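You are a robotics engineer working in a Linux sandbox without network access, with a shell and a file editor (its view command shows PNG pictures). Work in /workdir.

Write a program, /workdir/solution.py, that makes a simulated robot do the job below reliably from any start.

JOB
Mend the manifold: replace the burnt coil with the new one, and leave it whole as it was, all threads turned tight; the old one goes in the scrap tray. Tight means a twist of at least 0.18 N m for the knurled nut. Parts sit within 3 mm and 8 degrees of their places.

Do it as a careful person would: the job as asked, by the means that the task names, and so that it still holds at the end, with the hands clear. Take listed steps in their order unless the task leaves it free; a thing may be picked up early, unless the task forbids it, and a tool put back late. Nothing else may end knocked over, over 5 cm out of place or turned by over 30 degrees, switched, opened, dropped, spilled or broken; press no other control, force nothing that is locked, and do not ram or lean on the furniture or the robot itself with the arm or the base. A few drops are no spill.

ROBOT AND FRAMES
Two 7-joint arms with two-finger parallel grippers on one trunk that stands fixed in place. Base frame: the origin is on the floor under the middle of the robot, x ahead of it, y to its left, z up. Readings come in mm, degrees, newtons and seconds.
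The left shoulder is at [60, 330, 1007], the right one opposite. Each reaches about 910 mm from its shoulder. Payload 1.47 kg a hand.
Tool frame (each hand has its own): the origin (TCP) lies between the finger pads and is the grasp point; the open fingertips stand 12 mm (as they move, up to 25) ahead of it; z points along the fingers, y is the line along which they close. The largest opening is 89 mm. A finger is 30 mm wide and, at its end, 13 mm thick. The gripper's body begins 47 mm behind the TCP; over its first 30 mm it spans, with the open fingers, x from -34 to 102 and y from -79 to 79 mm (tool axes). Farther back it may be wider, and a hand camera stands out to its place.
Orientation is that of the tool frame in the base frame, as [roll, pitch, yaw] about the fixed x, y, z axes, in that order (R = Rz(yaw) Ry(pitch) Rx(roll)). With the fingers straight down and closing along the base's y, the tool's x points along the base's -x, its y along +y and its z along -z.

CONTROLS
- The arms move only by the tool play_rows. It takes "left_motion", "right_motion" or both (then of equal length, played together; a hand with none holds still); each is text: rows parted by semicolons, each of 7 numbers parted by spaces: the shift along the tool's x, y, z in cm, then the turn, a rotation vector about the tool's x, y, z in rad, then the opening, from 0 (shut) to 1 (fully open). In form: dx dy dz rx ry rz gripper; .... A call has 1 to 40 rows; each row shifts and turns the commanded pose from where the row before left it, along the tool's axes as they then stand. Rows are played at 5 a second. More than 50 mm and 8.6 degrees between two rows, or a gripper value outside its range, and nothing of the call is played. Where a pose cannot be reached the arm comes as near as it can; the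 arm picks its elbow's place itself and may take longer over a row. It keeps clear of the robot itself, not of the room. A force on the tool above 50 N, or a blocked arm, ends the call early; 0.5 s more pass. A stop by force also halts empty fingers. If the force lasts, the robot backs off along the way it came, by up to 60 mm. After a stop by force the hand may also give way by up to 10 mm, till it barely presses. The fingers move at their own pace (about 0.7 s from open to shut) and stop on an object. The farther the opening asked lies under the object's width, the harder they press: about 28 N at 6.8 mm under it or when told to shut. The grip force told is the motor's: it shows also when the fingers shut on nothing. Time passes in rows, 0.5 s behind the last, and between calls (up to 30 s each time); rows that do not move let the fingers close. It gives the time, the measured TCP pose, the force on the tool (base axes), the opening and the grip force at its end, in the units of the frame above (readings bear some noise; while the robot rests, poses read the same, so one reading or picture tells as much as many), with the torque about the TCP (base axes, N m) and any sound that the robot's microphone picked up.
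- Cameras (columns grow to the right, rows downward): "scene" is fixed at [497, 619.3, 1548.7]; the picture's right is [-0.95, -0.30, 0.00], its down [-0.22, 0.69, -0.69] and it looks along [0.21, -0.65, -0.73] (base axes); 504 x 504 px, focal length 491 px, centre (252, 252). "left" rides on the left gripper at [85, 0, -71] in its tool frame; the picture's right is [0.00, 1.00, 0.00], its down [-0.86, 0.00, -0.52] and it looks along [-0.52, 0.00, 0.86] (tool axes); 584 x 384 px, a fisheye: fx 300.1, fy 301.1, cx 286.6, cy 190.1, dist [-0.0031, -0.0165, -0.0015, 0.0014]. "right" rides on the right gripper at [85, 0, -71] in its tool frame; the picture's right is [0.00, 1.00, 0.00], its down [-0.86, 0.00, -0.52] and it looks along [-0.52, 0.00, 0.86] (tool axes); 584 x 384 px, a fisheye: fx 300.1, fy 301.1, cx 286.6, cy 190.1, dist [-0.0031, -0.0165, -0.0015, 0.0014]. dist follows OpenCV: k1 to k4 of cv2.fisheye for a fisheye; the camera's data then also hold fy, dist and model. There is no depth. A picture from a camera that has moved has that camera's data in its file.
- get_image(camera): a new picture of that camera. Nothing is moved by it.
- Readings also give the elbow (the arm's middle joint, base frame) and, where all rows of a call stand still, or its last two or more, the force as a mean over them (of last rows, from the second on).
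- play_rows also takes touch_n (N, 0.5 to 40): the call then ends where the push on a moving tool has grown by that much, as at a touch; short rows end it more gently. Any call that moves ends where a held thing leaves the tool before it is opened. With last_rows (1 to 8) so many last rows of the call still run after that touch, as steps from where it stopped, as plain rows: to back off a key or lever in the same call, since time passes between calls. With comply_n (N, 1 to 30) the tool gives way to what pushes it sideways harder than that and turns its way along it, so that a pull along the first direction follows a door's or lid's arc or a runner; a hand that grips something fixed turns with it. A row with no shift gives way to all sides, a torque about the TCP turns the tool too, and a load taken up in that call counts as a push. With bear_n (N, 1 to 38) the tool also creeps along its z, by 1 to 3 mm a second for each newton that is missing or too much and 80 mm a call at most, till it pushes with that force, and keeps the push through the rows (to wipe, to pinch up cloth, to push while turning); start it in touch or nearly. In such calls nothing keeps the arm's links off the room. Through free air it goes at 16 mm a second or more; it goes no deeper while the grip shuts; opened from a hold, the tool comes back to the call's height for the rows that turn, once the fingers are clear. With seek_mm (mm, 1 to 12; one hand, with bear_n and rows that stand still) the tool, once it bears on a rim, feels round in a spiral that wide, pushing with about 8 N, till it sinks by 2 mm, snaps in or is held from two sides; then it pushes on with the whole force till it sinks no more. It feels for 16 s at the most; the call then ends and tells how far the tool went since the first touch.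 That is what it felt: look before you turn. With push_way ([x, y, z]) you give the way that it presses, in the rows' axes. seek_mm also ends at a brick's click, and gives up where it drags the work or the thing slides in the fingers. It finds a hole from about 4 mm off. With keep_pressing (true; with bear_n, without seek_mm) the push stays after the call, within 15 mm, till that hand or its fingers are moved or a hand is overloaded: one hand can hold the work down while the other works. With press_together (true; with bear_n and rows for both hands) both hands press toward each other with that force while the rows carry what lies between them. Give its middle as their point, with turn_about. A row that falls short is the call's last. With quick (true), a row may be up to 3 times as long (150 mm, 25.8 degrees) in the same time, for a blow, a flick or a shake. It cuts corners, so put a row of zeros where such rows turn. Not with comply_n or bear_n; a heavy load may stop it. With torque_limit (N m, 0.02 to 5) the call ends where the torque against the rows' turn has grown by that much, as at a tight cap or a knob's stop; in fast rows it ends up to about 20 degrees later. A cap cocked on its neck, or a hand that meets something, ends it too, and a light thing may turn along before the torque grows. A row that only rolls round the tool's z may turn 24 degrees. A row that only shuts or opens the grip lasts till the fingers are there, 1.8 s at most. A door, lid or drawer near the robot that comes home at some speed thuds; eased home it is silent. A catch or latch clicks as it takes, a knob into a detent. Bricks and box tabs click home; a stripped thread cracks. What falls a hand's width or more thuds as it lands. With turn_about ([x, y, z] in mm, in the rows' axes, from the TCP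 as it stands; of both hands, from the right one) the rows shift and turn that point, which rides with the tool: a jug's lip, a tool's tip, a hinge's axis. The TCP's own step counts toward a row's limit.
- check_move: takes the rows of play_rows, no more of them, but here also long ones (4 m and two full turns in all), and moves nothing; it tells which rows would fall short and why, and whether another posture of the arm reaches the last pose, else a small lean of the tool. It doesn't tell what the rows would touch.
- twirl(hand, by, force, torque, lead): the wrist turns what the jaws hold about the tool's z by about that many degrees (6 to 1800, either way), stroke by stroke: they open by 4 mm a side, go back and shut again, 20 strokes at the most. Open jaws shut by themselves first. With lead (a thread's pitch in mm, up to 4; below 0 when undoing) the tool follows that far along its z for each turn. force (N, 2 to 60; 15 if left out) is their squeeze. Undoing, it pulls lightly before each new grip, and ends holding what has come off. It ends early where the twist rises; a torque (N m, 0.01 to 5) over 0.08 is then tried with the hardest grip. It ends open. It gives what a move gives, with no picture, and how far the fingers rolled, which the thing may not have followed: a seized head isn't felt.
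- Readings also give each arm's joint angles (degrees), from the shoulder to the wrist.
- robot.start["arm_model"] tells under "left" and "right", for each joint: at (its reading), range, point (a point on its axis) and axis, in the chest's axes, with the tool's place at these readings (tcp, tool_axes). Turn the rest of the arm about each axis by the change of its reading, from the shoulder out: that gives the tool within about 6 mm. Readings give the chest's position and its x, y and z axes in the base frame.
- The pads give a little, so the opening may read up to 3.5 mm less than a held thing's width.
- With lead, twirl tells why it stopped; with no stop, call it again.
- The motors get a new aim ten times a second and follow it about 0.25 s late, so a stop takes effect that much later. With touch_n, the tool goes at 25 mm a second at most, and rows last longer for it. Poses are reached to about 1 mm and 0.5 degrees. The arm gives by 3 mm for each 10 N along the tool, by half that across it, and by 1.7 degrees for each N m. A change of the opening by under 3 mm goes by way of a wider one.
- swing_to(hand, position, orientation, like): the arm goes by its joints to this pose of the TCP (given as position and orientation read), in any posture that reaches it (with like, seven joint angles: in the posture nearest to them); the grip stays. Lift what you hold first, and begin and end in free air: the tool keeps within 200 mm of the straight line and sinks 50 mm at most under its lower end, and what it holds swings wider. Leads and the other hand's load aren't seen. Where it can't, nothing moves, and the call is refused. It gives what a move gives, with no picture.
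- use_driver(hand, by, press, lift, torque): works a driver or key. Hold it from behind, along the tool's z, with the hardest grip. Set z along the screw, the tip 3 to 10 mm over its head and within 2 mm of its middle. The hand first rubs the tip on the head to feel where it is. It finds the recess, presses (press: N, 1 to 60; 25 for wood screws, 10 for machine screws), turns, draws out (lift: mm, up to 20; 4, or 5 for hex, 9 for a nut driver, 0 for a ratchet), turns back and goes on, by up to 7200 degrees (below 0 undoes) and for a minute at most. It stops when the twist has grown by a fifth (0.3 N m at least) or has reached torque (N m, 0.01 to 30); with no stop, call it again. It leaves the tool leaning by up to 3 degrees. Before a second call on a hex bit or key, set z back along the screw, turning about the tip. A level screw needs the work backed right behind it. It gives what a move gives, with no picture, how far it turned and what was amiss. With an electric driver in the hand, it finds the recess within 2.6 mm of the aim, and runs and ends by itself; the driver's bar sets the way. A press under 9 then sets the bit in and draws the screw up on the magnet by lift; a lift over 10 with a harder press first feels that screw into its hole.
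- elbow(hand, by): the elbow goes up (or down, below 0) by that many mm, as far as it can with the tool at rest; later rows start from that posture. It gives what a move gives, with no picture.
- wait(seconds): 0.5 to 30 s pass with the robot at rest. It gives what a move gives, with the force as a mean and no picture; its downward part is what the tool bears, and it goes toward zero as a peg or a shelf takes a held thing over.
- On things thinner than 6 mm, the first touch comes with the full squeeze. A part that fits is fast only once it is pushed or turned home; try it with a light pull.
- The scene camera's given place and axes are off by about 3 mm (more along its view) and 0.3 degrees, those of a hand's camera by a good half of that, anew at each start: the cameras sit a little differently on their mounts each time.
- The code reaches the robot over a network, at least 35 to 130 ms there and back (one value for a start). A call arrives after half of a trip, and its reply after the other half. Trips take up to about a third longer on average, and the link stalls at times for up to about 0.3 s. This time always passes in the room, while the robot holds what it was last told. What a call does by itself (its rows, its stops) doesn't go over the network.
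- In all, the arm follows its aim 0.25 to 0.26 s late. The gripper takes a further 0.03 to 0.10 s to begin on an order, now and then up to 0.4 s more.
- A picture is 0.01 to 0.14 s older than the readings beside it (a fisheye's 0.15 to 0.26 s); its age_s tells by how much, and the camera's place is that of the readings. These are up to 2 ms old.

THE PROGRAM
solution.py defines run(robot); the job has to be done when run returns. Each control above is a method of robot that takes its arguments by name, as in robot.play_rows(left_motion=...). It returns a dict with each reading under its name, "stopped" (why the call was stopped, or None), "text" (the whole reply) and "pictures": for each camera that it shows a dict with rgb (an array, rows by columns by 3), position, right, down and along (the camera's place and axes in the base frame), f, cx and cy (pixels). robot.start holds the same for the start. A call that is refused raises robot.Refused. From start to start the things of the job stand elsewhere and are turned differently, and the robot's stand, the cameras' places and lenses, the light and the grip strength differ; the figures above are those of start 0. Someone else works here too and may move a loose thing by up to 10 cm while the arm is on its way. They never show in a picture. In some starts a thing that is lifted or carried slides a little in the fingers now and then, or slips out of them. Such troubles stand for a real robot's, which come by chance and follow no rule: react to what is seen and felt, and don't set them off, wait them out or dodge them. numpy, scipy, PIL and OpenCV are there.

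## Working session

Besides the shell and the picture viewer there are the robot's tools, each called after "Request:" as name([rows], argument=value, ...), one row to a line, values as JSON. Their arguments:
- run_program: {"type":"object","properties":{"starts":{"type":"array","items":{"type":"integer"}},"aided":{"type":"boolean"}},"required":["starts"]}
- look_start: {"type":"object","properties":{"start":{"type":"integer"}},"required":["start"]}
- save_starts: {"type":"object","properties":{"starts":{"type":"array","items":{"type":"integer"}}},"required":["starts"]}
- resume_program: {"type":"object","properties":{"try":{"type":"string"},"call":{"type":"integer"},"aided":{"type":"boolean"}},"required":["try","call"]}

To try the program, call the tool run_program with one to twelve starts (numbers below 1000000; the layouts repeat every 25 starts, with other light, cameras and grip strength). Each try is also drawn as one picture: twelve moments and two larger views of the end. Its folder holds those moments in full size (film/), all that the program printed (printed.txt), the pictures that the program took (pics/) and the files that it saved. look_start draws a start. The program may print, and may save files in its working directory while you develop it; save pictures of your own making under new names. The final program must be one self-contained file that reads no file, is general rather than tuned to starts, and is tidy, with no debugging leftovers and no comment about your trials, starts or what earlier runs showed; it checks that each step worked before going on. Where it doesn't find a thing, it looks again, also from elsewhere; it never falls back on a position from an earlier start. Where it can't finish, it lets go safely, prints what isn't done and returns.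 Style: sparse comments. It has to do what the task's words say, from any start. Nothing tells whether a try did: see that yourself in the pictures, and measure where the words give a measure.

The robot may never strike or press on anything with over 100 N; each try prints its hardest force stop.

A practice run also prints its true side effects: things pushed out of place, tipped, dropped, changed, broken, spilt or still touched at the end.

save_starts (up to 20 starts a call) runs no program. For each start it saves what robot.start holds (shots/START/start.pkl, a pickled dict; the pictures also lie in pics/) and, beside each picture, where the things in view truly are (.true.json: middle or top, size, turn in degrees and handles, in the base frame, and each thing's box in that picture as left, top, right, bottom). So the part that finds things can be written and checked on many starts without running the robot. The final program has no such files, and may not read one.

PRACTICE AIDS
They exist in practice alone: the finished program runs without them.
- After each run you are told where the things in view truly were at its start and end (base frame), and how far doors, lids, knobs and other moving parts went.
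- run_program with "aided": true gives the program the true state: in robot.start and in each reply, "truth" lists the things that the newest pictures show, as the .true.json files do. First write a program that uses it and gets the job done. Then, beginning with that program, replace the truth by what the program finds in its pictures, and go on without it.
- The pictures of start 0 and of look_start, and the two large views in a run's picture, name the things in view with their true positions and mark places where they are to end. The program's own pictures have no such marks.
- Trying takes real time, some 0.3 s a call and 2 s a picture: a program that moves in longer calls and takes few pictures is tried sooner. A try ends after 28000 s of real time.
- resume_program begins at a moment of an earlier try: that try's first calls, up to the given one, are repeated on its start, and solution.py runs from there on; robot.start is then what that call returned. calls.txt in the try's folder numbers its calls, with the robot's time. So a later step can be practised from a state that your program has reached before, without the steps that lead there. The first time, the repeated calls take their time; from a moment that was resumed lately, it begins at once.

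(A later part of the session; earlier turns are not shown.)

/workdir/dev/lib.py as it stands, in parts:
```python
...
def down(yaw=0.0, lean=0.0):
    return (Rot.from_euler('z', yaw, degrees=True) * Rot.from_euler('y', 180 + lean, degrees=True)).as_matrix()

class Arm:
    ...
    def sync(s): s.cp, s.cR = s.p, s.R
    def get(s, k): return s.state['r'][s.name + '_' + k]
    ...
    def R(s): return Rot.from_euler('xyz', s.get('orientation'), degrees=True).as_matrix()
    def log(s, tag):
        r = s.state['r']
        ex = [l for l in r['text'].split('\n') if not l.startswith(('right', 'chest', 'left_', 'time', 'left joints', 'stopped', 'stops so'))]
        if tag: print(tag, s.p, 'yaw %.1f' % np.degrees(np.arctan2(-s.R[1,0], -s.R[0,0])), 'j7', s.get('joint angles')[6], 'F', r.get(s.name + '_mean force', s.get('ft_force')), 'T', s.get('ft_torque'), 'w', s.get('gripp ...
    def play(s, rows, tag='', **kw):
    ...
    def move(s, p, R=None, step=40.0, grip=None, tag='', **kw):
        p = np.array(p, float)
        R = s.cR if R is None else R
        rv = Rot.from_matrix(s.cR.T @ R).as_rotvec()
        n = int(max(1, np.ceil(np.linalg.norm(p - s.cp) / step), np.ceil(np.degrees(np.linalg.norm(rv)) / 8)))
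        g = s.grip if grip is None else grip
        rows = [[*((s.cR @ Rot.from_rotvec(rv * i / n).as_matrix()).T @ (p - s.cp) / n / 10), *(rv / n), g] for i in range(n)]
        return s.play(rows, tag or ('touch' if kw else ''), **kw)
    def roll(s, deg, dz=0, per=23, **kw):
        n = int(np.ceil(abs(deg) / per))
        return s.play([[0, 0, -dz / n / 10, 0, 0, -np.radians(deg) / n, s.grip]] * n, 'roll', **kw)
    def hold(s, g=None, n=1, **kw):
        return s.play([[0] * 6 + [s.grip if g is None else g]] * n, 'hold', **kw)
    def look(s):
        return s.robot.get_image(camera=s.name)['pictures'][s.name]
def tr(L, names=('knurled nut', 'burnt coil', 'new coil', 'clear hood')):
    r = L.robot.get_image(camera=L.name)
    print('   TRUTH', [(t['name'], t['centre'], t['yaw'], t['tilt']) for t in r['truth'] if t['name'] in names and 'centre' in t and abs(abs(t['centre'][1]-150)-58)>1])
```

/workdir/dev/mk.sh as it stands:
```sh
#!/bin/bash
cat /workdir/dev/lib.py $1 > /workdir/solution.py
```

```bash
cd /workdir; grep -n '' runs/011_start0/calls.txt | awk '$2>396 && $2<406'; cat > dev/e9.py <<'E'
def run(robot):
    st = {'r': robot.wait(seconds=0.5)}
    L = Arm(robot, 'left', st)
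    M = np.array([725, 150, 0.])
    L.grip = 0
    L.roll(-115, -1.25 * 115 / 360)
    tr(L, ['knurled nut'])
    n = 0
    for i in range(26):
        L.roll(-3, per=3)
        if abs(L.get('ft_torque')[2]) > 0.07:
            tr(L, ['knurled nut']); n += 1
        if n > 13: break
    L.hold(.42)
    L.move(M + [0, 0, 900])
    L.move([649, 400, 930], down(90)); L.look()
    L.move([649.3, 400, 857]); L.hold(0); L.move([649.3, 400, 965], step=20); L.move(M + [0, 0, 965], step=20); tr(L, ['clear hood'])
    L.move(M + [0, 0, 900], step=10, touch_n=4); tr(L, ['clear hood'])
    for off in [(0, 2), (0, 4), (2, 0), (4, 0)]:
        print(off)
        L.move(M + [*off, 900]); L.move(M + [*off, 875], step=2, touch_n=4); tr(L, ['clear hood']); L.move(M + [*off, 900])
    L.move(M + [0, 0, 900]); L.move(M + [0, 0, 875], step=2, touch_n=4); tr(L, ['clear hood'])
    for d in [(6, 0), (-12, 0), (0, 6), (0, -12)]:
        L.move(L.cp + [*d, 0], step=.5, touch_n=4)
        if d[0] < 0: L.move(M + [0, 0, L.cp[2]])
E
dev/mk.sh dev/e9.py
```

```text
274:274 397.2 s play_rows
275:275 397.3 s get_image
276:276 398.4 s play_rows
277:277 401.6 s play_rows
278:278 402.6 s play_rows
279:279 405.0 s play_rows
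```

Request:
resume_program(try="011_start0", call=278, aided=true)

```text
start 0: the program ran to its end; ended at 480 s after 77 calls; force stops 0; side effects: vb hood is still touched; picture: runs/012_start0/film.png
truly, at the start (base frame, mm): coil middle [725.0, 208.0, 812.0], turned -90.0 degrees; new coil middle [578.0, 136.0, 756.0], turned -35.0 degrees; coil middle [725.0, 92.0, 812.0], turned -90.0 degrees; clear hood middle [725.0, 150.0, 819.0], turned -90.0 degrees; knurled nut middle [725.0, 208.0, 834.0], turned -90.0 degrees; knurled nut middle [725.0, 150.0, 834.0], turned -90.0 degrees; knurled nut middle [725.0, 92.0, 834.0], turned -90.0 degrees; burnt coil middle [725.0, 150.0, 812.0], turned -90.0 degrees; scrap tray top [603.0, -95.0, 744.0], turned -91.0 degrees; scrap tray middle [603.0, -95.0, 757.0], turned -91.0 degrees
truly, at the end (base frame, mm): coil middle [725.0, 208.0, 812.0], turned -90.0 degrees; new coil middle [725.0, 150.0, 812.0], turned 90.0 degrees; coil middle [725.0, 92.0, 812.0], turned -90.0 degrees; clear hood middle [725.0, 149.0, 820.0], turned -90.0 degrees; knurled nut middle [725.0, 208.0, 834.0], turned -90.0 degrees; knurled nut middle [725.0, 150.0, 834.0], turned 101.0 degrees; knurled nut middle [725.0, 92.0, 834.0], turned -103.0 degrees; burnt coil middle [614.0, -68.0, 760.0], turned -170.0 degrees; scrap tray top [603.0, -95.0, 744.0], turned -91.0 degrees; leaflet middle [989.0, 80.0, 873.0], turned -108.0 degrees; scrap tray middle [603.0, -95.0, 757.0], turned -91.0 degrees
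d nut', [725.0, 150.0, 834.0], 101.0, 0)]
roll [725.7 149.4 855. ] yaw 137.0 j7 -14.4 F [-1.7, -1.8, 0.3] T [-0.08, 0.09, 0.27] w 25.8 27.4 t 426.0  
   TRUTH [('knurled nut', [725.0, 150.0, 834.0], 101.0, 0)]
roll [725.6 149.5 855. ] yaw 133.8 j7 -17.5 F [-1.4, -2.1, -0.4] T [-0.03, 0.0, 0.24] w 25.8 27.7 t 427.0  
   TRUTH [('knurled nut', [725.0, 150.0, 834.0], 101.0, 0)]
roll [725.6 149.5 855. ] yaw 130.6 j7 -20.5 F [-0.7, -2.6, 0.3] T [0.02, -0.05, 0.23] w 25.8 27.8 t 427.9  
   TRUTH [('knurled nut', [725.0, 150.0, 834.0], 101.0, 0)]
hold [725.8 150.1 855.1] yaw 130.5 j7 -20.6 F [-0.14, -0.13, 0.21] T [0.03, -0.03, 0.0] w 36.7 0.0 t 429.1  
hold [649.1 401.5 857.9] yaw 89.8 j7 -73.7 F [0.02, 0.18, 0.29] T [0.19, 0.07, 0.07] w 17.9 27.7 t 434.8  
   TRUTH [('clear hood', [724.0, 147.0, 903.0], -90.0, 0)]
touch [724.  150.2 899.3] yaw 89.8 j7 -59.8 F [0.2, 0.5, -1.4] T [0.0, 0.02, 0.0] w 17.9 27.8 t 443.6  
   TRUTH [('clear hood', [724.0, 148.0, 837.0], -90.0, 0)]
(0, 2)
touch [724.3 151.6 881.7] yaw 89.8 j7 -59.3 F [0.8, 0.4, -2.6] T [-0.01, -0.01, 0.01] w 17.9 27.9 t 447.8 stopped in row 13 : TOUCH 
   TRUTH [('clear hood', [724.0, 150.0, 820.0], -90.0, 0)]
(0, 4)
touch [725.6 152.9 882. ] yaw 89.8 j7 -59.7 F [0.3, -1.2, -1.2] T [-0.01, -0.03, 0.03] w 17.9 27.6 t 452.8 stopped in row 13 : TOUCH 
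   TRUTH [('clear hood', [726.0, 151.0, 820.0], -90.0, 0)]
(2, 0)
touch [725.7 151.2 881.8] yaw 89.8 j7 -59.9 F [-1.1, 0.1, -2.4] T [0.0, 0.03, 0.04] w 17.9 28.2 t 457.8 stopped in row 12 : TOUCH 
   TRUTH [('clear hood', [726.0, 149.0, 820.0], -90.0, 0)]
(4, 0)
touch [729.9 150.3 887.7] yaw 89.8 j7 -61.0 F [0.3, 0.1, -0.9] T [-0.04, -0.03, -0.03] w 17.9 27.3 t 462.1 stopped in row 10 : TOUCH 
   TRUTH [('clear hood', [730.0, 149.0, 825.0], -90.0, 0)]
touch [725.4 150.8 881.8] yaw 89.8 j7 -60.1 F [-0.2, -0.1, -1.2] T [0.02, 0.04, 0.02] w 17.9 28.3 t 467.1 stopped in row 13 : TOUCH 
   TRUTH [('clear hood', [725.0, 149.0, 820.0], -90.0, 0)]
touch [726.3 150.6 882.2] yaw 89.9 j7 -60.3 F [-1.3, 0.6, -1.5] T [0.05, 0.14, 0.07] w 17.9 27.8 t 469.5 stopped in row 8 : TOUCH 
touch [722.9 150.  882.9] yaw 90.0 j7 -59.1 F [0.8, 1.6, -2.4] T [0.18, -0.14, -0.04] w 17.9 28.6 t 472.8 stopped in row 13 : TOUCH 
touch [724.4 153.3 882.3] yaw 90.0 j7 -59.9 F [-0.1, -1.1, -2.3] T [-0.1, 0.0, -0.02] w 17.9 27.3 t 476.9 stopped in row 12 : TOUCH 
touch [724.4 150.7 881.9] yaw 90.0 j7 -59.7 F [-0.3, 0.9, -1.4] T [0.05, 0.0, 0.02] w 17.9 27.9 t 479.7 stopped in row 11 : TOUCH
```

```bash
cd /workdir; dev/last 220| sed 's/j7.*T \[/T [/' | head -44
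```

```text
roll [724.9 149.7 855.7] yaw -154.9 T [-0.05, 0.01, 0.03] w 25.2 27.8 t 404.9  
   TRUTH [('knurled nut', [725.0, 150.0, 835.0], 160.0, 0)]
roll [724.9 149.7 855.7] yaw -157.9 T [-0.04, -0.03, 0.01] w 25.2 27.8 t 405.9  
roll [725.  149.7 855.6] yaw -161.0 T [-0.01, 0.0, 0.01] w 25.2 27.9 t 406.7  
roll [725.  149.7 855.6] yaw -164.1 T [0.0, 0.01, 0.03] w 25.2 28.4 t 407.6  
roll [725.  149.7 855.6] yaw -166.8 T [-0.02, 0.06, 0.01] w 25.2 27.8 t 408.4  
roll [724.9 149.7 855.6] yaw -169.9 T [-0.05, 0.11, 0.02] w 25.2 27.9 t 409.2  
roll [724.9 149.7 855.6] yaw -173.2 T [-0.04, 0.0, 0.02] w 25.2 28.6 t 410.1  
roll [725.  149.7 855.6] yaw -175.9 T [-0.09, 0.04, 0.05] w 25.2 28.1 t 410.9  
roll [725.1 149.7 855.6] yaw -179.0 T [0.07, 0.04, 0.08] w 25.2 28.3 t 411.7  
   TRUTH [('knurled nut', [725.0, 150.0, 835.0], 136.0, 0)]
roll [724.9 149.8 855.5] yaw 178.2 T [0.0, 0.03, 0.02] w 25.2 27.6 t 412.7  
roll [725.  149.8 855.5] yaw 175.4 T [0.0, 0.02, 0.05] w 25.2 27.9 t 413.6  
roll [725.  149.8 855.5] yaw 172.1 T [-0.07, -0.02, 0.03] w 25.2 27.9 t 414.4  
roll [725.  149.8 855.5] yaw 169.2 T [-0.02, 0.01, 0.05] w 25.2 27.7 t 415.2  
roll [725.1 149.8 855.5] yaw 166.2 T [-0.04, 0.0, 0.1] w 25.2 27.7 t 416.1  
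   TRUTH [('knurled nut', [725.0, 150.0, 834.0], 121.0, 0)]
roll [725.  149.8 855.5] yaw 163.4 T [-0.02, 0.16, 0.08] w 25.2 28.1 t 417.2  
   TRUTH [('knurled nut', [725.0, 150.0, 834.0], 119.0, 0)]
roll [725.1 149.8 855.5] yaw 160.7 T [-0.01, 0.0, 0.09] w 25.2 27.6 t 418.1  
   TRUTH [('knurled nut', [725.0, 150.0, 834.0], 116.0, 0)]
roll [725.1 149.8 855.4] yaw 157.4 T [-0.01, 0.01, 0.13] w 25.2 28.0 t 419.1  
   TRUTH [('knurled nut', [725.0, 150.0, 834.0], 113.0, 0)]
roll [725.2 149.8 855.4] yaw 154.7 T [-0.04, 0.02, 0.13] w 25.2 27.9 t 420.1  
   TRUTH [('knurled nut', [725.0, 150.0, 834.0], 110.0, 0)]
roll [725.2 149.7 855.4] yaw 151.7 T [0.03, 0.04, 0.17] w 25.2 28.0 t 421.1  
   TRUTH [('knurled nut', [725.0, 150.0, 834.0], 107.0, 0)]
roll [725.2 149.8 855.4] yaw 148.7 T [0.0, 0.14, 0.27] w 25.2 28.1 t 422.0  
   TRUTH [('knurled nut', [725.0, 150.0, 834.0], 106.0, 0)]
roll [725.6 149.6 855. ] yaw 145.8 T [0.04, 0.02, 0.28] w 25.2 27.6 t 423.0  
   TRUTH [('knurled nut', [725.0, 150.0, 834.0], 104.0, 0)]
roll [725.7 149.5 855. ] yaw 143.0 T [0.01, -0.04, 0.35] w 25.6 27.7 t 424.0  
   TRUTH [('knurled nut', [725.0, 150.0, 834.0], 102.0, 0)]
roll [725.4 149.7 855. ] yaw 139.8 T [0.01, 0.05, 0.27] w 25.6 27.8 t 425.0  
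   TRUTH [('knurled nut', [725.0, 150.0, 834.0], 101.0, 0)]
roll [725.7 149.4 855. ] yaw 137.0 T [-0.08, 0.09, 0.27] w 25.8 27.4 t 426.0  
   TRUTH [('knurled nut', [725.0, 150.0, 834.0], 101.0, 0)]
roll [725.6 149.5 855. ] yaw 133.8 T [-0.03, 0.0, 0.24] w 25.8 27.7 t 427.0  
   TRUTH [('knurled nut', [725.0, 150.0, 834.0], 101.0, 0)]
roll [725.6 149.5 855. ] yaw 130.6 T [0.02, -0.05, 0.23] w 25.8 27.8 t 427.9  
   TRUTH [('knurled nut', [725.0, 150.0, 834.0], 101.0, 0)]
hold [725.8 150.1 855.1] yaw 130.5 T [0.03, -0.03, 0.0] w 36.7 0.0 t 429.1  
hold [649.1 401.5 857.9] yaw 89.8 T [0.19, 0.07, 0.07] w 17.9 27.7 t 434.8  
   TRUTH [('clear hood', [724.0, 147.0, 903.0], -90.0, 0)]
```

```bash
cd /workdir; cat > dev/e9.py <<'E'
def steps(L, d, n):
    for i in range(n):
        L.play([[0, 0, 0, 0, 0, -np.radians(d), L.grip]])
        r = L.robot.get_image(camera='left')
        t = [t['yaw'] for t in r['truth'] if t['name'] == 'knurled nut' and abs(t['centre'][1] - 150) < 5]
        print('  yaw %.1f' % np.degrees(np.arctan2(-L.R[1,0], -L.R[0,0])), 'nut', t, 'tz', L.get('ft_torque')[2], 'w', L.get('gripper_width'))
def run(robot):
    st = {'r': robot.wait(seconds=0.5)}
    L = Arm(robot, 'left', st)
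    M = np.array([725, 150, 0.])
    L.grip = 0
    L.roll(-290, -1.25 * 290 / 360, torque_limit=0.12)
    steps(L, 0, 1)
    steps(L, -3, 8)
    print('regrip'); L.hold(.42); L.hold(0)
    steps(L, -2, 5)
    print('back'); L.hold(.42); L.hold(0)
    steps(L, 3, 12)
    L.hold(.42)
    r = robot.twirl(hand='left', by=200, torque=0.25, lead=1.25, force=30); st['r'] = r; L.sync(); L.log('twirl'); L.grip = .42
    steps(L, 0, 1)
    L.hold(0)
    steps(L, -2, 5)
E
dev/mk.sh dev/e9.py
```

```text
(no output)
```

Request:
resume_program(try="011_start0", call=278, aided=true)

```text
start 0: the program ran to its end; ended at 458 s after 73 calls; force stops 0; side effects: vb nut is still touched; picture: runs/013_start0/film.png
truly, at the start (base frame, mm): coil middle [725.0, 208.0, 812.0], turned -90.0 degrees; new coil middle [578.0, 136.0, 756.0], turned -35.0 degrees; coil middle [725.0, 92.0, 812.0], turned -90.0 degrees; clear hood middle [725.0, 150.0, 819.0], turned -90.0 degrees; knurled nut middle [725.0, 208.0, 834.0], turned -90.0 degrees; knurled nut middle [725.0, 150.0, 834.0], turned -90.0 degrees; knurled nut middle [725.0, 92.0, 834.0], turned -90.0 degrees; burnt coil middle [725.0, 150.0, 812.0], turned -90.0 degrees; scrap tray top [603.0, -95.0, 744.0], turned -91.0 degrees; scrap tray middle [603.0, -95.0, 757.0], turned -91.0 degrees
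truly, at the end (base frame, mm): coil middle [725.0, 208.0, 812.0], turned -90.0 degrees; new coil middle [725.0, 150.0, 812.0], turned 90.0 degrees; coil middle [725.0, 92.0, 812.0], turned -90.0 degrees; clear hood middle [649.0, 400.0, 795.0], turned -90.0 degrees; knurled nut middle [725.0, 208.0, 834.0], turned -90.0 degrees; knurled nut middle [725.0, 150.0, 834.0], turned 100.0 degrees; knurled nut middle [725.0, 92.0, 834.0], turned -103.0 degrees; burnt coil middle [614.0, -68.0, 760.0], turned -170.0 degrees; scrap tray top [603.0, -95.0, 744.0], turned -91.0 degrees; leaflet middle [989.0, 80.0, 873.0], turned -108.0 degrees; scrap tray middle [603.0, -95.0, 757.0], turned -91.0 degrees
roll [724.9 149.9 855.4] yaw 146.4 j7 -4.7 F [0.8, -1.0, 0.1] T [-0.19, 0.08, 0.02] w 25.2 27.7 t 405.6 stopped in row 10 : the torque grew by the amount asked 
  yaw 146.5 nut [100.0] tz -0.09 w 25.2
  yaw 144.4 nut [100.0] tz 0.22 w 25.2
  yaw 141.4 nut [99.0] tz 0.3 w 25.2
  yaw 138.5 nut [99.0] tz 0.33 w 25.8
  yaw 135.4 nut [99.0] tz 0.35 w 25.8
  yaw 132.4 nut [99.0] tz 0.24 w 26.3
  yaw 129.4 nut [99.0] tz 0.21 w 26.3
  yaw 126.3 nut [99.0] tz 0.19 w 26.3
  yaw 123.3 nut [99.0] tz 0.16 w 26.3
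regrip
hold [725.6 149.1 855.4] yaw 122.7 j7 -27.6 F [-0.09, -0.06, 0.01] T [0.0, -0.02, 0.01] w 36.7 0.2 t 415.4  
hold [725.6 149.2 855.3] yaw 122.6 j7 -27.6 F [0.06, 0.19, -0.05] T [0.06, -0.07, -0.01] w 25.6 27.7 t 416.5  
  yaw 121.2 nut [99.0] tz 0.1 w 25.6
  yaw 119.0 nut [99.0] tz 0.12 w 25.6
  yaw 116.9 nut [99.0] tz 0.06 w 25.2
  yaw 115.2 nut [99.0] tz 0.18 w 25.2
  yaw 113.5 nut [99.0] tz 0.19 w 25.2
back
hold [725.3 149.5 855.3] yaw 112.8 j7 -37.1 F [-0.19, -0.4, -0.09] T [0.0, -0.01, 0.01] w 37.4 0.1 t 422.4  
hold [725.3 149.5 855.3] yaw 112.8 j7 -37.1 F [0.07, 0.43, 0.01] T [-0.01, 0.1, 0.17] w 25.0 27.7 t 423.5  
  yaw 115.3 nut [99.0] tz -0.22 w 25.0
  yaw 118.2 nut [99.0] tz -0.3 w 25.6
  yaw 121.4 nut [99.0] tz -0.27 w 25.6
  yaw 124.2 nut [99.0] tz -0.14 w 26.0
  yaw 127.4 nut [100.0] tz -0.23 w 26.0
  yaw 130.4 nut [100.0] tz -0.23 w 26.0
  yaw 133.5 nut [100.0] tz -0.17 w 26.0
  yaw 136.4 nut [100.0] tz -0.12 w 25.4
  yaw 139.8 nut [100.0] tz -0.08 w 25.4
  yaw 142.6 nut [100.0] tz -0.15 w 25.1
  yaw 145.5 nut [100.0] tz -0.25 w 25.1
  yaw 148.5 nut [101.0] tz -0.22 w 25.1
hold [725.9 150.4 856.1] yaw 148.6 j7 -3.5 F [-0.01, 0.11, -0.17] T [-0.01, 0.03, 0.0] w 37.5 0.0 t 438.3  
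twirl [724.8 150.  856.3] yaw 140.7 j7 -11.3 F [-0.25, 0.03, 0.0] T [-0.02, 0.02, 0.03] w 38.7 0.1 t 450.4 the twist at the wrist rose to the torque asked for ['fingers rolled: 1.0', 'strokes: 2']
  yaw 140.7 nut [100.0] tz -0.03 w 37.5
hold [724.9 150.  856.3] yaw 140.7 j7 -11.2 F [0.31, 0.22, 0.3] T [0.0, 0.02, -0.06] w 25.9 28.1 t 453.1  
  yaw 139.4 nut [100.0] tz 0.38 w 25.9
  yaw 137.3 nut [100.0] tz 0.3 w 25.9
  yaw 135.3 nut [100.0] tz 0.26 w 26.0
  yaw 133.2 nut [100.0] tz 0.25 w 26.0
  yaw 131.1 nut [100.0] tz 0.22 w 26.0
```

```bash
cd /workdir; dev/last 320| head -20
```

```text
roll [724.9 149.9 855.4] yaw 146.4 j7 -4.7 F [0.8, -1.0, 0.1] T [-0.19, 0.08, 0.02] w 25.2 27.7 t 405.6 stopped in row 10 : the torque grew by the amount asked 
  yaw 146.5 nut [100.0] tz -0.09 w 25.2
  yaw 144.4 nut [100.0] tz 0.22 w 25.2
  yaw 141.4 nut [99.0] tz 0.3 w 25.2
  yaw 138.5 nut [99.0] tz 0.33 w 25.8
  yaw 135.4 nut [99.0] tz 0.35 w 25.8
  yaw 132.4 nut [99.0] tz 0.24 w 26.3
  yaw 129.4 nut [99.0] tz 0.21 w 26.3
  yaw 126.3 nut [99.0] tz 0.19 w 26.3
  yaw 123.3 nut [99.0] tz 0.16 w 26.3
regrip
hold [725.6 149.1 855.4] yaw 122.7 j7 -27.6 F [-0.09, -0.06, 0.01] T [0.0, -0.02, 0.01] w 36.7 0.2 t 415.4  
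hold [725.6 149.2 855.3] yaw 122.6 j7 -27.6 F [0.06, 0.19, -0.05] T [0.06, -0.07, -0.01] w 25.6 27.7 t 416.5  
  yaw 121.2 nut [99.0] tz 0.1 w 25.6
  yaw 119.0 nut [99.0] tz 0.12 w 25.6
  yaw 116.9 nut [99.0] tz 0.06 w 25.2
  yaw 115.2 nut [99.0] tz 0.18 w 25.2
  yaw 113.5 nut [99.0] tz 0.19 w 25.2
back
hold [725.3 149.5 855.3] yaw 112.8 j7 -37.1 F [-0.19, -0.4, -0.09] T [0.0, -0.01, 0.01] w 37.4 0.1 t 422.4  
```

```bash
cd /workdir; cat > dev/e10.py <<'E'
import json
def run(robot):
    st = {'r': robot.start}
    L = Arm(robot, 'left', st); Rr = Arm(robot, 'right', st)
    T = {t['name']: t for t in robot.start['truth'] if 'centre' in t}
    json.dump(T, open('truth.json', 'w'))
    M = np.array(T['burnt coil']['centre']) * [1, 1, 0]
    yaw = [0 if L.get('joint angles')[6] < 0 else 360]
    def go(p, y, look=True):
        n = max(1, int(np.ceil(abs(y - yaw[0]) / 100)))
        p0 = L.cp.copy()
        for i in range(1, n + 1):
            L.move(p0 + (np.array(p) - p0) * i / n, down(yaw[0] + (y - yaw[0]) * i / n), tag='m')
        yaw[0] = y
        if look: L.hold(); L.look()
    Rr.move([350, -420, 1100], down(-60)); Rr.hold(); Rr.look()
    ys = [90, 180, 270] if yaw[0] == 0 else [270, 180, 90]
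    go(L.cp, ys[0], False)
    for y in ys: go(M + [-40, 0, 980], y)
    robot.get_image(camera='scene')
    for y in ys[::-1]: go(M + [0, 0, 920], y)
    c = T['new coil']; y = (c['yaw'] + 90 - 70) % 180 + 70
    p = np.array(c['centre']) * [1, 1, 0]
    if p[0] > 800: p[0] -= 90
    go(p + [0, 0, 920], y)
    print(robot.check_move(left_motion='0 0 3 0 0 0 1; 40 0 0 0 0 0 1; -80 0 0 0 0 0 1; 0 0 0 0 0 3 1'))
E
dev/mk.sh dev/e10.py
```

```text
(no output)
```

Request:
run_program(starts=[1,3,4,7,9,13,14,16,17,19,21,24], aided=true)

```text
start 1: the program ran to its end; ended at 33 s after 27 calls; force stops 0; side effects: none; picture: runs/014_start1/film.png
truly, at the start (base frame, mm): coil middle [675.0, 208.0, 812.0], turned -90.0 degrees; new coil middle [724.0, 350.0, 756.0], turned 73.0 degrees; coil middle [675.0, 92.0, 812.0], turned -90.0 degrees; clear hood middle [675.0, 150.0, 819.0], turned -90.0 degrees; knurled nut middle [675.0, 208.0, 834.0], turned -90.0 degrees; knurled nut middle [675.0, 150.0, 834.0], turned -90.0 degrees; knurled nut middle [675.0, 92.0, 834.0], turned -90.0 degrees; burnt coil middle [675.0, 150.0, 812.0], turned -90.0 degrees; scrap tray top [638.0, -126.0, 744.0], turned -60.0 degrees; scrap tray middle [638.0, -126.0, 757.0], turned -60.0 degrees
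truly, at the end (base frame, mm): coil middle [675.0, 208.0, 812.0], turned -90.0 degrees; new coil middle [724.0, 350.0, 756.0], turned 73.0 degrees; coil middle [675.0, 92.0, 812.0], turned -90.0 degrees; clear hood middle [675.0, 150.0, 819.0], turned -90.0 degrees; knurled nut middle [675.0, 208.0, 834.0], turned -90.0 degrees; knurled nut middle [675.0, 150.0, 834.0], turned -90.0 degrees; knurled nut middle [675.0, 92.0, 834.0], turned -90.0 degrees; burnt coil middle [675.0, 150.0, 812.0], turned -90.0 degrees; scrap tray top [638.0, -126.0, 744.0], turned -60.0 degrees; leaflet middle [926.0, 45.0, 873.0], turned -84.0 degrees; packet of rings middle [1070.0, 550.0, 766.0], turned -95.0 degrees; small parts bin middle [1060.0, 550.0, 782.0], turned -92.0 degrees
aw 179.9 j7 -3.3 F [-0.13, 0.0, -0.32] T [0.03, 0.01, -0.03] w 88.8 0.0 t 24.9  
m [676.1 150.4 920.1] yaw 90.2 j7 -87.7 F [-0.1, -0.1, 0.1] T [0.01, 0.03, -0.02] w 88.8 0.0 t 28.1  
hold [676.  150.1 919.9] yaw 90.3 j7 -87.6 F [-0.05, -0.24, -0.38] T [-0.01, -0.03, 0.03] w 88.8 0.1 t 28.9  
m [723.2 349.4 919.5] yaw 163.2 j7 -35.4 F [0.1, -0.7, 0.1] T [0.02, 0.0, -0.01] w 88.8 0.0 t 31.7  
hold [723.  349.7 919.7] yaw 163.1 j7 -35.6 F [0.18, -0.15, -0.13] T [0.0, -0.01, 0.0] w 88.8 0.1 t 32.5  
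{'stopped': None, 'text': 'left hand would fall short: row 2, 3 (row 2: the arm is stretched; short by 352.0 mm and 0.0 degrees; another posture of the arm reaches the last pose)', 'left hand would fall short': 'row 2, 3 (row 2: the arm is stretched; short by 352.0 mm and 0.0 degrees; another posture of the arm reaches the last pose)', 'truth': [{'name': 'coil', 'centre': [675.0, 208.0, 812.0], 'size': [26.0, 34.0, 32.0], 'yaw': -90.0, 'tilt': 0, 'foot_top_z': [796.0, 828.0]}, {'name': 'new coil', 'centre': [724.0, 350.0, 756.0], 'size': [26.0, 34.0, 32.0], 'yaw': 73.0, 'tilt': 0, 'foot_top_z': [740.0, 772.0]}, {'name': 'coil', 'centre': [675.0, 92.0, 812.0], 'size': [26.0, 34.0, 32.0], 'yaw': -90.0, 'tilt': 0, 'foot_top_z': [796.0, 828.0]}, {'name': 'clear hood', 'centre': [675.0, 150.0, 819.0], 'size': [191.0, 71.0, 111.0], 'yaw': -90.0, 'tilt': 0, 'foot_top_z': [764.0, 875.0]}, {'name': 'knurled nut', 'centre': [675.0, 208.0, 834.0], 'size': [26.0, 26.0, 13.0], 'yaw': -90.0, 'tilt': 0, 'foot_top_z': [828.0, 841.0]}, {'name': 'knurled nut', 'centre': [675.0, 150.0, 834.0], 'size': [26.0, 26.0, 13.0], 'yaw': -90.0, 'tilt': 0, 'foot_top_z': [828.0, 841.0]}, {'name': 'knurled nut', 'centre': [675.0, 92.0, 834.0], 'size': [26.0, 26.0, 13.0], 'yaw': -90.0, 'tilt': 0, 'foot_top_z': [828.0, 841.0]}, {'name': 'burnt coil', 'centre': [675.0, 150.0, 812.0], 'size': [26.0, 34.0, 32.0], 'yaw': -90.0, 'tilt': 0, 'foot_top_z': [796.0, 828.0]}, {'name': 'scrap tray', 'top': [638.0, -126.0, 744.0], 'size': [116.0, 86.0], 'yaw': -60.0}, {'name': 'leaflet', 'centre': [926.0, 45.0, 873.0], 'size': [420.0, 193.0, 265.0], 'yaw': -84.0, 'tilt': 0, 'foot_top_z': [740.0, 1005.0]}, {'name': 'packet of rings', 'centre': [1070.0, 550.0, 766.0], 'size': [70.0, 95.0, 45.0], 'yaw': -95.0, 'tilt': 0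, 'foot_top_z': [744.0, 789.0]}, {'name': 'small parts bin', 'centre': [1060.0, 550.0, 782.0], 'size': [138.0, 180.0, 85.0], 'yaw': -92.0, 'tilt': 0, 'foot_top_z': [740.0, 825.0]}], 'pictures': {}}

start 3: the program ran to its end; ended at 33 s after 27 calls; force stops 0; side effects: none; picture: runs/014_start3/film.png
truly, at the start (base frame, mm): coil middle [675.0, 308.0, 812.0], turned -90.0 degrees; new coil middle [748.0, 466.0, 756.0], turned 102.0 degrees; coil middle [675.0, 192.0, 812.0], turned -90.0 degrees; clear hood middle [675.0, 250.0, 819.0], turned -90.0 degrees; knurled nut middle [675.0, 308.0, 834.0], turned -90.0 degrees; knurled nut middle [675.0, 250.0, 834.0], turned -90.0 degrees; knurled nut middle [675.0, 192.0, 834.0], turned -90.0 degrees; burnt coil middle [675.0, 250.0, 812.0], turned -90.0 degrees; scrap tray top [711.0, 17.0, 744.0], turned -60.0 degrees; scrap tray middle [711.0, 17.0, 757.0], turned -60.0 degrees
truly, at the end (base frame, mm): coil middle [675.0, 308.0, 812.0], turned -90.0 degrees; new coil middle [748.0, 466.0, 756.0], turned 102.0 degrees; coil middle [675.0, 192.0, 812.0], turned -90.0 degrees; clear hood middle [675.0, 250.0, 819.0], turned -90.0 degrees; knurled nut middle [675.0, 308.0, 834.0], turned -90.0 degrees; knurled nut middle [675.0, 250.0, 834.0], turned -90.0 degrees; knurled nut middle [675.0, 192.0, 834.0], turned -90.0 degrees; burnt coil middle [675.0, 250.0, 812.0], turned -90.0 degrees; scrap tray top [711.0, 17.0, 744.0], turned -60.0 degrees; leaflet middle [995.0, 272.0, 873.0], turned -76.0 degrees; packet of rings middle [1070.0, 650.0, 766.0], turned -95.0 degrees; small parts bin middle [1060.0, 650.0, 782.0], turned -92.0 degrees
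 -180.0 j7 29.7 F [-0.08, -0.11, 0.19] T [0.03, 0.0, 0.0] w 89.0 0.2 t 25.4  
m [675.1 249.9 919.9] yaw -89.8 j7 114.2 F [-0.2, -0.3, -0.2] T [-0.02, 0.0, -0.03] w 89.0 0.0 t 28.5  
hold [675.1 250.3 919.8] yaw -90.0 j7 114.1 F [0.09, -0.22, 0.05] T [0.01, 0.04, 0.02] w 89.0 0.0 t 29.2  
m [748.9 467.8 920.4] yaw -168.0 j7 10.1 F [-0.9, 1.2, 1.7] T [-0.07, -0.03, 0.0] w 89.0 0.0 t 32.0  
hold [749.  466.5 919.5] yaw -168.0 j7 10.2 F [0.12, -0.19, -0.21] T [0.02, 0.03, 0.02] w 89.0 0.1 t 32.8  
{'stopped': None, 'text': 'left hand would fall short: row 2, 3 (row 2: the arm is stretched; short by 391.0 mm and 0.0 degrees; another posture of the arm reaches the last pose)', 'left hand would fall short': 'row 2, 3 (row 2: the arm is stretched; short by 391.0 mm and 0.0 degrees; another posture of the arm reaches the last pose)', 'truth': [{'name': 'coil', 'centre': [675.0, 308.0, 812.0], 'size': [26.0, 34.0, 32.0], 'yaw': -90.0, 'tilt': 0, 'foot_top_z': [796.0, 828.0]}, {'name': 'new coil', 'centre': [748.0, 466.0, 756.0], 'size': [26.0, 34.0, 32.0], 'yaw': 102.0, 'tilt': 0, 'foot_top_z': [740.0, 772.0]}, {'name': 'coil', 'centre': [675.0, 192.0, 812.0], 'size': [26.0, 34.0, 32.0], 'yaw': -90.0, 'tilt': 0, 'foot_top_z': [796.0, 828.0]}, {'name': 'clear hood', 'centre': [675.0, 250.0, 819.0], 'size': [191.0, 71.0, 111.0], 'yaw': -90.0, 'tilt': 0, 'foot_top_z': [764.0, 875.0]}, {'name': 'knurled nut', 'centre': [675.0, 308.0, 834.0], 'size': [26.0, 26.0, 13.0], 'yaw': -90.0, 'tilt': 0, 'foot_top_z': [828.0, 841.0]}, {'name': 'knurled nut', 'centre': [675.0, 250.0, 834.0], 'size': [26.0, 26.0, 13.0], 'yaw': -90.0, 'tilt': 0, 'foot_top_z': [828.0, 841.0]}, {'name': 'knurled nut', 'centre': [675.0, 192.0, 834.0], 'size': [26.0, 26.0, 13.0], 'yaw': -90.0, 'tilt': 0, 'foot_top_z':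 [828.0, 841.0]}, {'name': 'burnt coil', 'centre': [675.0, 250.0, 812.0], 'size': [26.0, 34.0, 32.0], 'yaw': -90.0, 'tilt': 0, 'foot_top_z': [796.0, 828.0]}, {'name': 'scrap tray', 'top': [711.0, 17.0, 744.0], 'size': [116.0, 86.0], 'yaw': -60.0}, {'name': 'leaflet', 'centre': [995.0, 272.0, 873.0], 'size': [420.0, 193.0, 265.0], 'yaw': -76.0, 'tilt': 0, 'foot_top_z': [740.0, 1005.0]}, {'name': 'packet of rings', 'centre': [1070.0, 650.0, 766.0], 'size': [70.0, 95.0, 45.0], 'yaw': -95.0, 'tilt': 0, 'foot_top_z': [744.0, 789.0]}, {'name': 'small parts bin', 'centre': [1060.0, 650.0, 782.0], 'size': [138.0, 180.0, 85.0], 'yaw': -92.0, 'tilt': 0, 'foot_top_z': [740.0, 825.0]}], 'pictures': {}}

start 4: the program ran to its end; ended at 31 s after 27 calls; force stops 0; side effects: none; picture: runs/014_start4/film.png
truly, at the start (base frame, mm): coil middle [675.0, 108.0, 812.0], turned -90.0 degrees; new coil middle [577.0, -2.0, 756.0], turned 166.0 degrees; coil middle [675.0, -8.0, 812.0], turned -90.0 degrees; clear hood middle [675.0, 50.0, 819.0], turned -90.0 degrees; knurled nut middle [675.0, 108.0, 834.0], turned -90.0 degrees; knurled nut middle [675.0, 50.0, 834.0], turned -90.0 degrees; knurled nut middle [675.0, -8.0, 834.0], turned -90.0 degrees; burnt coil middle [675.0, 50.0, 812.0], turned -90.0 degrees; scrap tray top [721.0, -255.0, 744.0], turned -73.0 degrees; scrap tray middle [721.0, -255.0, 757.0], turned -73.0 degrees
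truly, at the end (base frame, mm): coil middle [675.0, 108.0, 812.0], turned -90.0 degrees; new coil middle [577.0, -2.0, 756.0], turned 166.0 degrees; coil middle [675.0, -8.0, 812.0], turned -90.0 degrees; clear hood middle [675.0, 50.0, 819.0], turned -90.0 degrees; knurled nut middle [675.0, 108.0, 834.0], turned -90.0 degrees; knurled nut middle [675.0, 50.0, 834.0], turned -90.0 degrees; knurled nut middle [675.0, -8.0, 834.0], turned -90.0 degrees; burnt coil middle [675.0, 50.0, 812.0], turned -90.0 degrees; scrap tray top [721.0, -255.0, 744.0], turned -73.0 degrees; scrap tray middle [721.0, -255.0, 757.0], turned -73.0 degrees; leaflet middle [923.0, 113.0, 873.0], turned -103.0 degrees
] w 88.5 0.0 t 20.0  
m [674.8  50.4 919.9] yaw 179.7 j7 10.2 F [0.6, -0.4, 0.3] T [0.0, 0.05, 0.0] w 88.5 0.1 t 23.1  
hold [674.7  50.1 919.9] yaw 179.9 j7 10.3 F [-0.19, -0.15, 0.05] T [-0.04, -0.01, 0.03] w 88.5 0.0 t 23.9  
m [675.2  50.5 920.2] yaw 89.9 j7 -76.3 F [0.3, 0.1, 0.2] T [-0.02, -0.06, 0.0] w 88.5 0.0 t 26.9  
hold [675.2  50.2 919.8] yaw 90.0 j7 -76.1 F [0.26, -0.09, 0.22] T [0.01, -0.01, -0.01] w 88.5 0.2 t 27.7  
m [578.2  -2.2 918.3] yaw 76.0 j7 -83.1 F [-0.2, 0.0, -0.8] T [-0.04, 0.02, 0.03] w 88.5 0.1 t 29.7  
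hold [577.4  -2.8 918.7] yaw 76.0 j7 -82.9 F [-0.06, 0.14, -0.13] T [0.06, -0.01, 0.01] w 88.5 0.0 t 31.2  
{'stopped': None, 'text': 'left hand would fall short: row 2, 3, 4 (row 2: the arm is stretched; short by 181.0 mm and 0.0 degrees; another posture of the arm reaches the last pose)', 'left hand would fall short': 'row 2, 3, 4 (row 2: the arm is stretched; short by 181.0 mm and 0.0 degrees; another posture of the arm reaches the last pose)', 'truth': [{'name': 'coil', 'centre': [675.0, 108.0, 812.0], 'size': [26.0, 34.0, 32.0], 'yaw': -90.0, 'tilt': 0, 'foot_top_z': [796.0, 828.0]}, {'name': 'new coil', 'centre': [577.0, -2.0, 756.0], 'size': [26.0, 34.0, 32.0], 'yaw': 166.0, 'tilt': 0, 'foot_top_z': [740.0, 772.0]}, {'name': 'coil', 'centre': [675.0, -8.0, 812.0], 'size': [26.0, 34.0, 32.0], 'yaw': -90.0, 'tilt': 0, 'foot_top_z': [796.0, 828.0]}, {'name': 'clear hood', 'centre': [675.0, 50.0, 819.0], 'size': [191.0, 71.0, 111.0], 'yaw': -90.0, 'tilt': 0, 'foot_top_z': [764.0, 875.0]}, {'name': 'knurled nut', 'centre': [675.0, 108.0, 834.0], 'size': [26.0, 26.0, 13.0], 'yaw': -90.0, 'tilt': 0, 'foot_top_z': [828.0, 841.0]}, {'name': 'knurled nut', 'centre': [675.0, 50.0, 834.0], 'size': [26.0, 26.0, 13.0], 'yaw': -90.0, 'tilt': 0, 'foot_top_z': [828.0, 841.0]}, {'name': 'knurled nut', 'centre': [675.0, -8.0, 834.0], 'size': [26.0, 26.0, 13.0], 'yaw': -90.0, 'tilt': 0, 'foot_top_z': [828.0, 841.0]}, {'name': 'burnt coil', 'centre': [675.0, 50.0, 812.0], 'size': [26.0, 34.0, 32.0], 'yaw': -90.0, 'tilt': 0, 'foot_top_z': [796.0, 828.0]}, {'name': 'scrap tray', 'top': [721.0, -255.0, 744.0], 'size': [116.0, 86.0], 'yaw': -73.0}, {'name': 'scrap tray', 'centre': [721.0, -255.0, 757.0], 'size': [130.0, 100.0, 35.0], 'yaw': -73.0, 'tilt': 0, 'foot_top_z': [740.0, 775.0]},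 {'name': 'leaflet', 'centre': [923.0, 113.0, 873.0], 'size': [420.0, 193.0, 265.0], 'yaw': -103.0, 'tilt': 0, 'foot_top_z': [740.0, 1005.0]}], 'pictures': {}}

start 7: the program ran to its end; ended at 36 s after 28 calls; force stops 0; side effects: none; picture: runs/014_start7/film.png
truly, at the start (base frame, mm): coil middle [675.0, 158.0, 812.0], turned -90.0 degrees; new coil middle [699.0, 398.0, 756.0], turned -61.0 degrees; coil middle [675.0, 42.0, 812.0], turned -90.0 degrees; clear hood middle [675.0, 100.0, 819.0], turned -90.0 degrees; knurled nut middle [675.0, 158.0, 834.0], turned -90.0 degrees; knurled nut middle [675.0, 100.0, 834.0], turned -90.0 degrees; knurled nut middle [675.0, 42.0, 834.0], turned -90.0 degrees; burnt coil middle [675.0, 100.0, 812.0], turned -90.0 degrees; scrap tray top [692.0, -147.0, 744.0], turned -109.0 degrees
truly, at the end (base frame, mm): coil middle [675.0, 158.0, 812.0], turned -90.0 degrees; new coil middle [699.0, 398.0, 756.0], turned -61.0 degrees; coil middle [675.0, 42.0, 812.0], turned -90.0 degrees; clear hood middle [675.0, 100.0, 819.0], turned -90.0 degrees; knurled nut middle [675.0, 158.0, 834.0], turned -90.0 degrees; knurled nut middle [675.0, 100.0, 834.0], turned -90.0 degrees; knurled nut middle [675.0, 42.0, 834.0], turned -90.0 degrees; burnt coil middle [675.0, 100.0, 812.0], turned -90.0 degrees; scrap tray top [692.0, -147.0, 744.0], turned -109.0 degrees; small parts bin middle [1060.0, 500.0, 782.0], turned -92.0 degrees; leaflet middle [890.0, 2.0, 873.0], turned -90.0 degrees
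 88.6 0.0 t 25.2  
hold [675.2  99.5 919.6] yaw -179.8 j7 14.0 F [0.26, 0.07, 0.1] T [-0.02, -0.02, 0.0] w 88.6 0.0 t 26.0  
m [674.7 100.5 920.3] yaw 89.9 j7 -70.6 F [-0.7, -0.4, 0.3] T [-0.04, -0.02, 0.01] w 88.6 0.1 t 29.1  
hold [674.7 100.3 920.8] yaw 90.0 j7 -70.4 F [-0.15, -0.19, 0.07] T [0.03, 0.03, -0.02] w 88.6 0.0 t 29.9  
m [685.5 249.5 921.4] yaw 149.5 j7 -28.8 F [0.7, 0.8, 0.0] T [0.01, -0.04, 0.0] w 88.6 0.0 t 32.3  
m [698.8 396.9 920.6] yaw -150.9 j7 13.1 F [-1.5, 0.4, 0.5] T [0.03, -0.02, -0.01] w 88.6 0.0 t 34.6  
hold [699.3 397.3 920.8] yaw -151.0 j7 13.0 F [0.01, -0.01, 0.19] T [-0.01, 0.01, 0.0] w 88.6 0.1 t 35.4  
{'stopped': None, 'text': 'left hand would fall short: row 2, 3 (row 2: the arm is stretched; short by 327.0 mm and 0.0 degrees; another posture of the arm reaches the last pose)', 'left hand would fall short': 'row 2, 3 (row 2: the arm is stretched; short by 327.0 mm and 0.0 degrees; another posture of the arm reaches the last pose)', 'truth': [{'name': 'coil', 'centre': [675.0, 158.0, 812.0], 'size': [26.0, 34.0, 32.0], 'yaw': -90.0, 'tilt': 0, 'foot_top_z': [796.0, 828.0]}, {'name': 'new coil', 'centre': [699.0, 398.0, 756.0], 'size': [26.0, 34.0, 32.0], 'yaw': -61.0, 'tilt': 0, 'foot_top_z': [740.0, 772.0]}, {'name': 'coil', 'centre': [675.0, 42.0, 812.0], 'size': [26.0, 34.0, 32.0], 'yaw': -90.0, 'tilt': 0, 'foot_top_z': [796.0, 828.0]}, {'name': 'clear hood', 'centre': [675.0, 100.0, 819.0], 'size': [191.0, 71.0, 111.0], 'yaw': -90.0, 'tilt': 0, 'foot_top_z': [764.0, 875.0]}, {'name': 'knurled nut', 'centre': [675.0, 158.0, 834.0], 'size': [26.0, 26.0, 13.0], 'yaw': -90.0, 'tilt': 0, 'foot_top_z': [828.0, 841.0]}, {'name': 'knurled nut', 'centre': [675.0, 100.0, 834.0], 'size': [26.0, 26.0, 13.0], 'yaw': -90.0, 'tilt': 0, 'foot_top_z':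 [828.0, 841.0]}, {'name': 'knurled nut', 'centre': [675.0, 42.0, 834.0], 'size': [26.0, 26.0, 13.0], 'yaw': -90.0, 'tilt': 0, 'foot_top_z': [828.0, 841.0]}, {'name': 'burnt coil', 'centre': [675.0, 100.0, 812.0], 'size': [26.0, 34.0, 32.0], 'yaw': -90.0, 'tilt': 0, 'foot_top_z': [796.0, 828.0]}, {'name': 'scrap tray', 'top': [692.0, -147.0, 744.0], 'size': [116.0, 86.0], 'yaw': -109.0}, {'name': 'small parts bin', 'centre': [1060.0, 500.0, 782.0], 'size': [138.0, 180.0, 85.0], 'yaw': -92.0, 'tilt': 0, 'foot_top_z': [740.0, 825.0]}, {'name': 'leaflet', 'centre': [890.0, 2.0, 873.0], 'size': [420.0, 193.0, 265.0], 'yaw': -90.0, 'tilt': 0, 'foot_top_z': [740.0, 1005.0]}], 'pictures': {}}

start 9: the program ran to its end; ended at 35 s after 28 calls; force stops 0; side effects: none; picture: runs/014_start9/film.png
truly, at the start (base frame, mm): coil middle [675.0, 158.0, 812.0], turned -90.0 degrees; new coil middle [537.0, 117.0, 756.0], turned -23.0 degrees; coil middle [675.0, 42.0, 812.0], turned -90.0 degrees; clear hood middle [675.0, 100.0, 819.0], turned -90.0 degrees; knurled nut middle [675.0, 158.0, 834.0], turned -90.0 degrees; knurled nut middle [675.0, 100.0, 834.0], turned -90.0 degrees; knurled nut middle [675.0, 42.0, 834.0], turned -90.0 degrees; burnt coil middle [675.0, 100.0, 812.0], turned -90.0 degrees; scrap tray top [585.0, -195.0, 744.0], turned -67.0 degrees; scrap tray middle [585.0, -195.0, 757.0], turned -67.0 degrees
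truly, at the end (base frame, mm): coil middle [675.0, 158.0, 812.0], turned -90.0 degrees; new coil middle [537.0, 117.0, 756.0], turned -23.0 degrees; coil middle [675.0, 42.0, 812.0], turned -90.0 degrees; clear hood middle [675.0, 100.0, 819.0], turned -90.0 degrees; knurled nut middle [675.0, 158.0, 834.0], turned -90.0 degrees; knurled nut middle [675.0, 100.0, 834.0], turned -90.0 degrees; knurled nut middle [675.0, 42.0, 834.0], turned -90.0 degrees; burnt coil middle [675.0, 100.0, 812.0], turned -90.0 degrees; scrap tray top [585.0, -195.0, 744.0], turned -67.0 degrees; leaflet middle [882.0, 143.0, 873.0], turned -91.0 degrees; scrap tray middle [585.0, -195.0, 757.0], turned -67.0 degrees
 yaw -90.0 j7 94.2 F [0.2, -0.3, -0.3] T [-0.01, -0.02, 0.01] w 88.9 0.1 t 19.8  
hold [676.   98.4 920. ] yaw -90.0 j7 94.2 F [0.06, 0.08, -0.08] T [0.02, 0.02, -0.05] w 88.9 0.1 t 21.3  
m [674.7  99.8 920.3] yaw -180.0 j7 8.5 F [0.1, -0.1, 0.0] T [0.0, 0.01, 0.01] w 88.9 0.0 t 24.4  
hold [674.4  99.  920.3] yaw -179.8 j7 8.7 F [0.02, -0.1, 0.25] T [0.01, 0.0, -0.02] w 88.9 0.0 t 25.1  
m [675.1 101.  921. ] yaw 89.9 j7 -76.3 F [0.0, 0.4, -0.5] T [0.0, 0.0, 0.0] w 88.9 0.0 t 28.2  
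hold [675.  100.9 920.7] yaw 90.1 j7 -76.2 F [0.15, 0.07, -0.26] T [-0.01, -0.02, 0.0] w 88.9 0.1 t 29.0  
m [607.2 109.4 920.5] yaw 168.6 j7 -0.8 F [-0.2, 0.5, 0.4] T [0.02, 0.02, 0.01] w 88.9 0.1 t 31.7  
m [536.7 118.4 919.3] yaw -112.7 j7 78.2 F [0.6, 0.0, -0.7] T [0.0, -0.01, 0.01] w 88.9 0.0 t 34.3  
hold [536.9 117.6 919.4] yaw -112.9 j7 78.0 F [0.05, -0.07, -0.16] T [0.04, -0.02, -0.01] w 88.9 0.1 t 35.1  
{'stopped': None, 'text': 'every row is in reach', 'every row is in reach': '', 'truth': [{'name': 'coil', 'centre': [675.0, 158.0, 812.0], 'size': [26.0, 34.0, 32.0], 'yaw': -90.0, 'tilt': 0, 'foot_top_z': [796.0, 828.0]}, {'name': 'new coil', 'centre': [537.0, 117.0, 756.0], 'size': [26.0, 34.0, 32.0], 'yaw': -23.0, 'tilt': 0, 'foot_top_z': [740.0, 772.0]}, {'name': 'coil', 'centre': [675.0, 42.0, 812.0], 'size': [26.0, 34.0, 32.0], 'yaw': -90.0, 'tilt': 0, 'foot_top_z': [796.0, 828.0]}, {'name': 'clear hood', 'centre': [675.0, 100.0, 819.0], 'size': [191.0, 71.0, 111.0], 'yaw': -90.0, 'tilt': 0, 'foot_top_z': [764.0, 875.0]}, {'name': 'knurled nut', 'centre': [675.0, 158.0, 834.0], 'size': [26.0, 26.0, 13.0], 'yaw': -90.0, 'tilt': 0, 'foot_top_z': [828.0, 841.0]}, {'name': 'knurled nut', 'centre': [675.0, 100.0, 834.0], 'size': [26.0, 26.0, 13.0], 'yaw': -90.0, 'tilt': 0, 'foot_top_z': [828.0, 841.0]}, {'name': 'knurled nut', 'centre': [675.0, 42.0, 834.0], 'size': [26.0, 26.0, 13.0], 'yaw': -90.0, 'tilt': 0, 'foot_top_z': [828.0, 841.0]}, {'name': 'burnt coil', 'centre': [675.0, 100.0, 812.0], 'size': [26.0, 34.0, 32.0], 'yaw': -90.0, 'tilt': 0, 'foot_top_z': [796.0, 828.0]}, {'name': 'scrap tray', 'top': [585.0, -195.0, 744.0], 'size': [116.0, 86.0], 'yaw': -67.0}, {'name': 'leaflet', 'centre': [882.0, 143.0, 873.0], 'size': [420.0, 193.0, 265.0], 'yaw': -91.0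, 'tilt': 0, 'foot_top_z': [740.0, 1005.0]}, {'name': 'scrap tray', 'centre': [585.0, -195.0, 757.0], 'size': [130.0, 100.0, 35.0], 'yaw': -67.0, 'tilt': 0, 'foot_top_z': [740.0, 775.0]}], 'pictures': {}}

start 13: the program ran to its end; ended at 32 s after 27 calls; force stops 0; side effects: none; picture: runs/014_start13/film.png
truly, at the start (base frame, mm): coil middle [675.0, 208.0, 812.0], turned -90.0 degrees; new coil middle [746.0, 341.0, 756.0], turned 162.0 degrees; coil middle [675.0, 92.0, 812.0], turned -90.0 degrees; clear hood middle [675.0, 150.0, 819.0], turned -90.0 degrees; knurled nut middle [675.0, 208.0, 834.0], turned -90.0 degrees; knurled nut middle [675.0, 150.0, 834.0], turned -90.0 degrees; knurled nut middle [675.0, 92.0, 834.0], turned -90.0 degrees; burnt coil middle [675.0, 150.0, 812.0], turned -90.0 degrees; scrap tray top [690.0, -92.0, 744.0], turned -67.0 degrees
truly, at the end (base frame, mm): coil middle [675.0, 208.0, 812.0], turned -90.0 degrees; new coil middle [746.0, 341.0, 756.0], turned 162.0 degrees; coil middle [675.0, 92.0, 812.0], turned -90.0 degrees; clear hood middle [675.0, 150.0, 819.0], turned -90.0 degrees; knurled nut middle [675.0, 208.0, 834.0], turned -90.0 degrees; knurled nut middle [675.0, 150.0, 834.0], turned -90.0 degrees; knurled nut middle [675.0, 92.0, 834.0], turned -90.0 degrees; burnt coil middle [675.0, 150.0, 812.0], turned -90.0 degrees; scrap tray top [690.0, -92.0, 744.0], turned -67.0 degrees; leaflet middle [977.0, 92.0, 873.0], turned -91.0 degrees; small parts bin middle [1060.0, 550.0, 782.0], turned -92.0 degrees
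w 88.7 0.0 t 21.1  
m [674.4 149.3 919.4] yaw 179.9 j7 5.9 F [0.6, 0.5, 0.5] T [-0.02, 0.0, 0.01] w 88.7 0.1 t 24.3  
hold [674.5 149.2 919.3] yaw 179.9 j7 5.9 F [0.22, -0.16, -0.12] T [-0.01, -0.01, 0.03] w 88.7 0.1 t 25.1  
m [674.7 149.5 919.1] yaw 89.9 j7 -79.2 F [0.7, -1.1, -0.1] T [0.01, 0.06, 0.01] w 88.7 0.2 t 28.4  
hold [674.5 150.  919.1] yaw 90.1 j7 -79.1 F [0.06, 0.14, -0.1] T [-0.01, 0.03, 0.05] w 88.7 0.2 t 29.2  
m [744.9 340.3 920.3] yaw 71.8 j7 -112.8 F [-0.2, -0.3, -0.4] T [0.01, -0.01, 0.02] w 88.7 0.0 t 31.1  
hold [744.9 341.3 919.9] yaw 71.9 j7 -112.7 F [0.18, -0.02, 0.29] T [-0.01, -0.04, -0.02] w 88.7 0.0 t 31.9  
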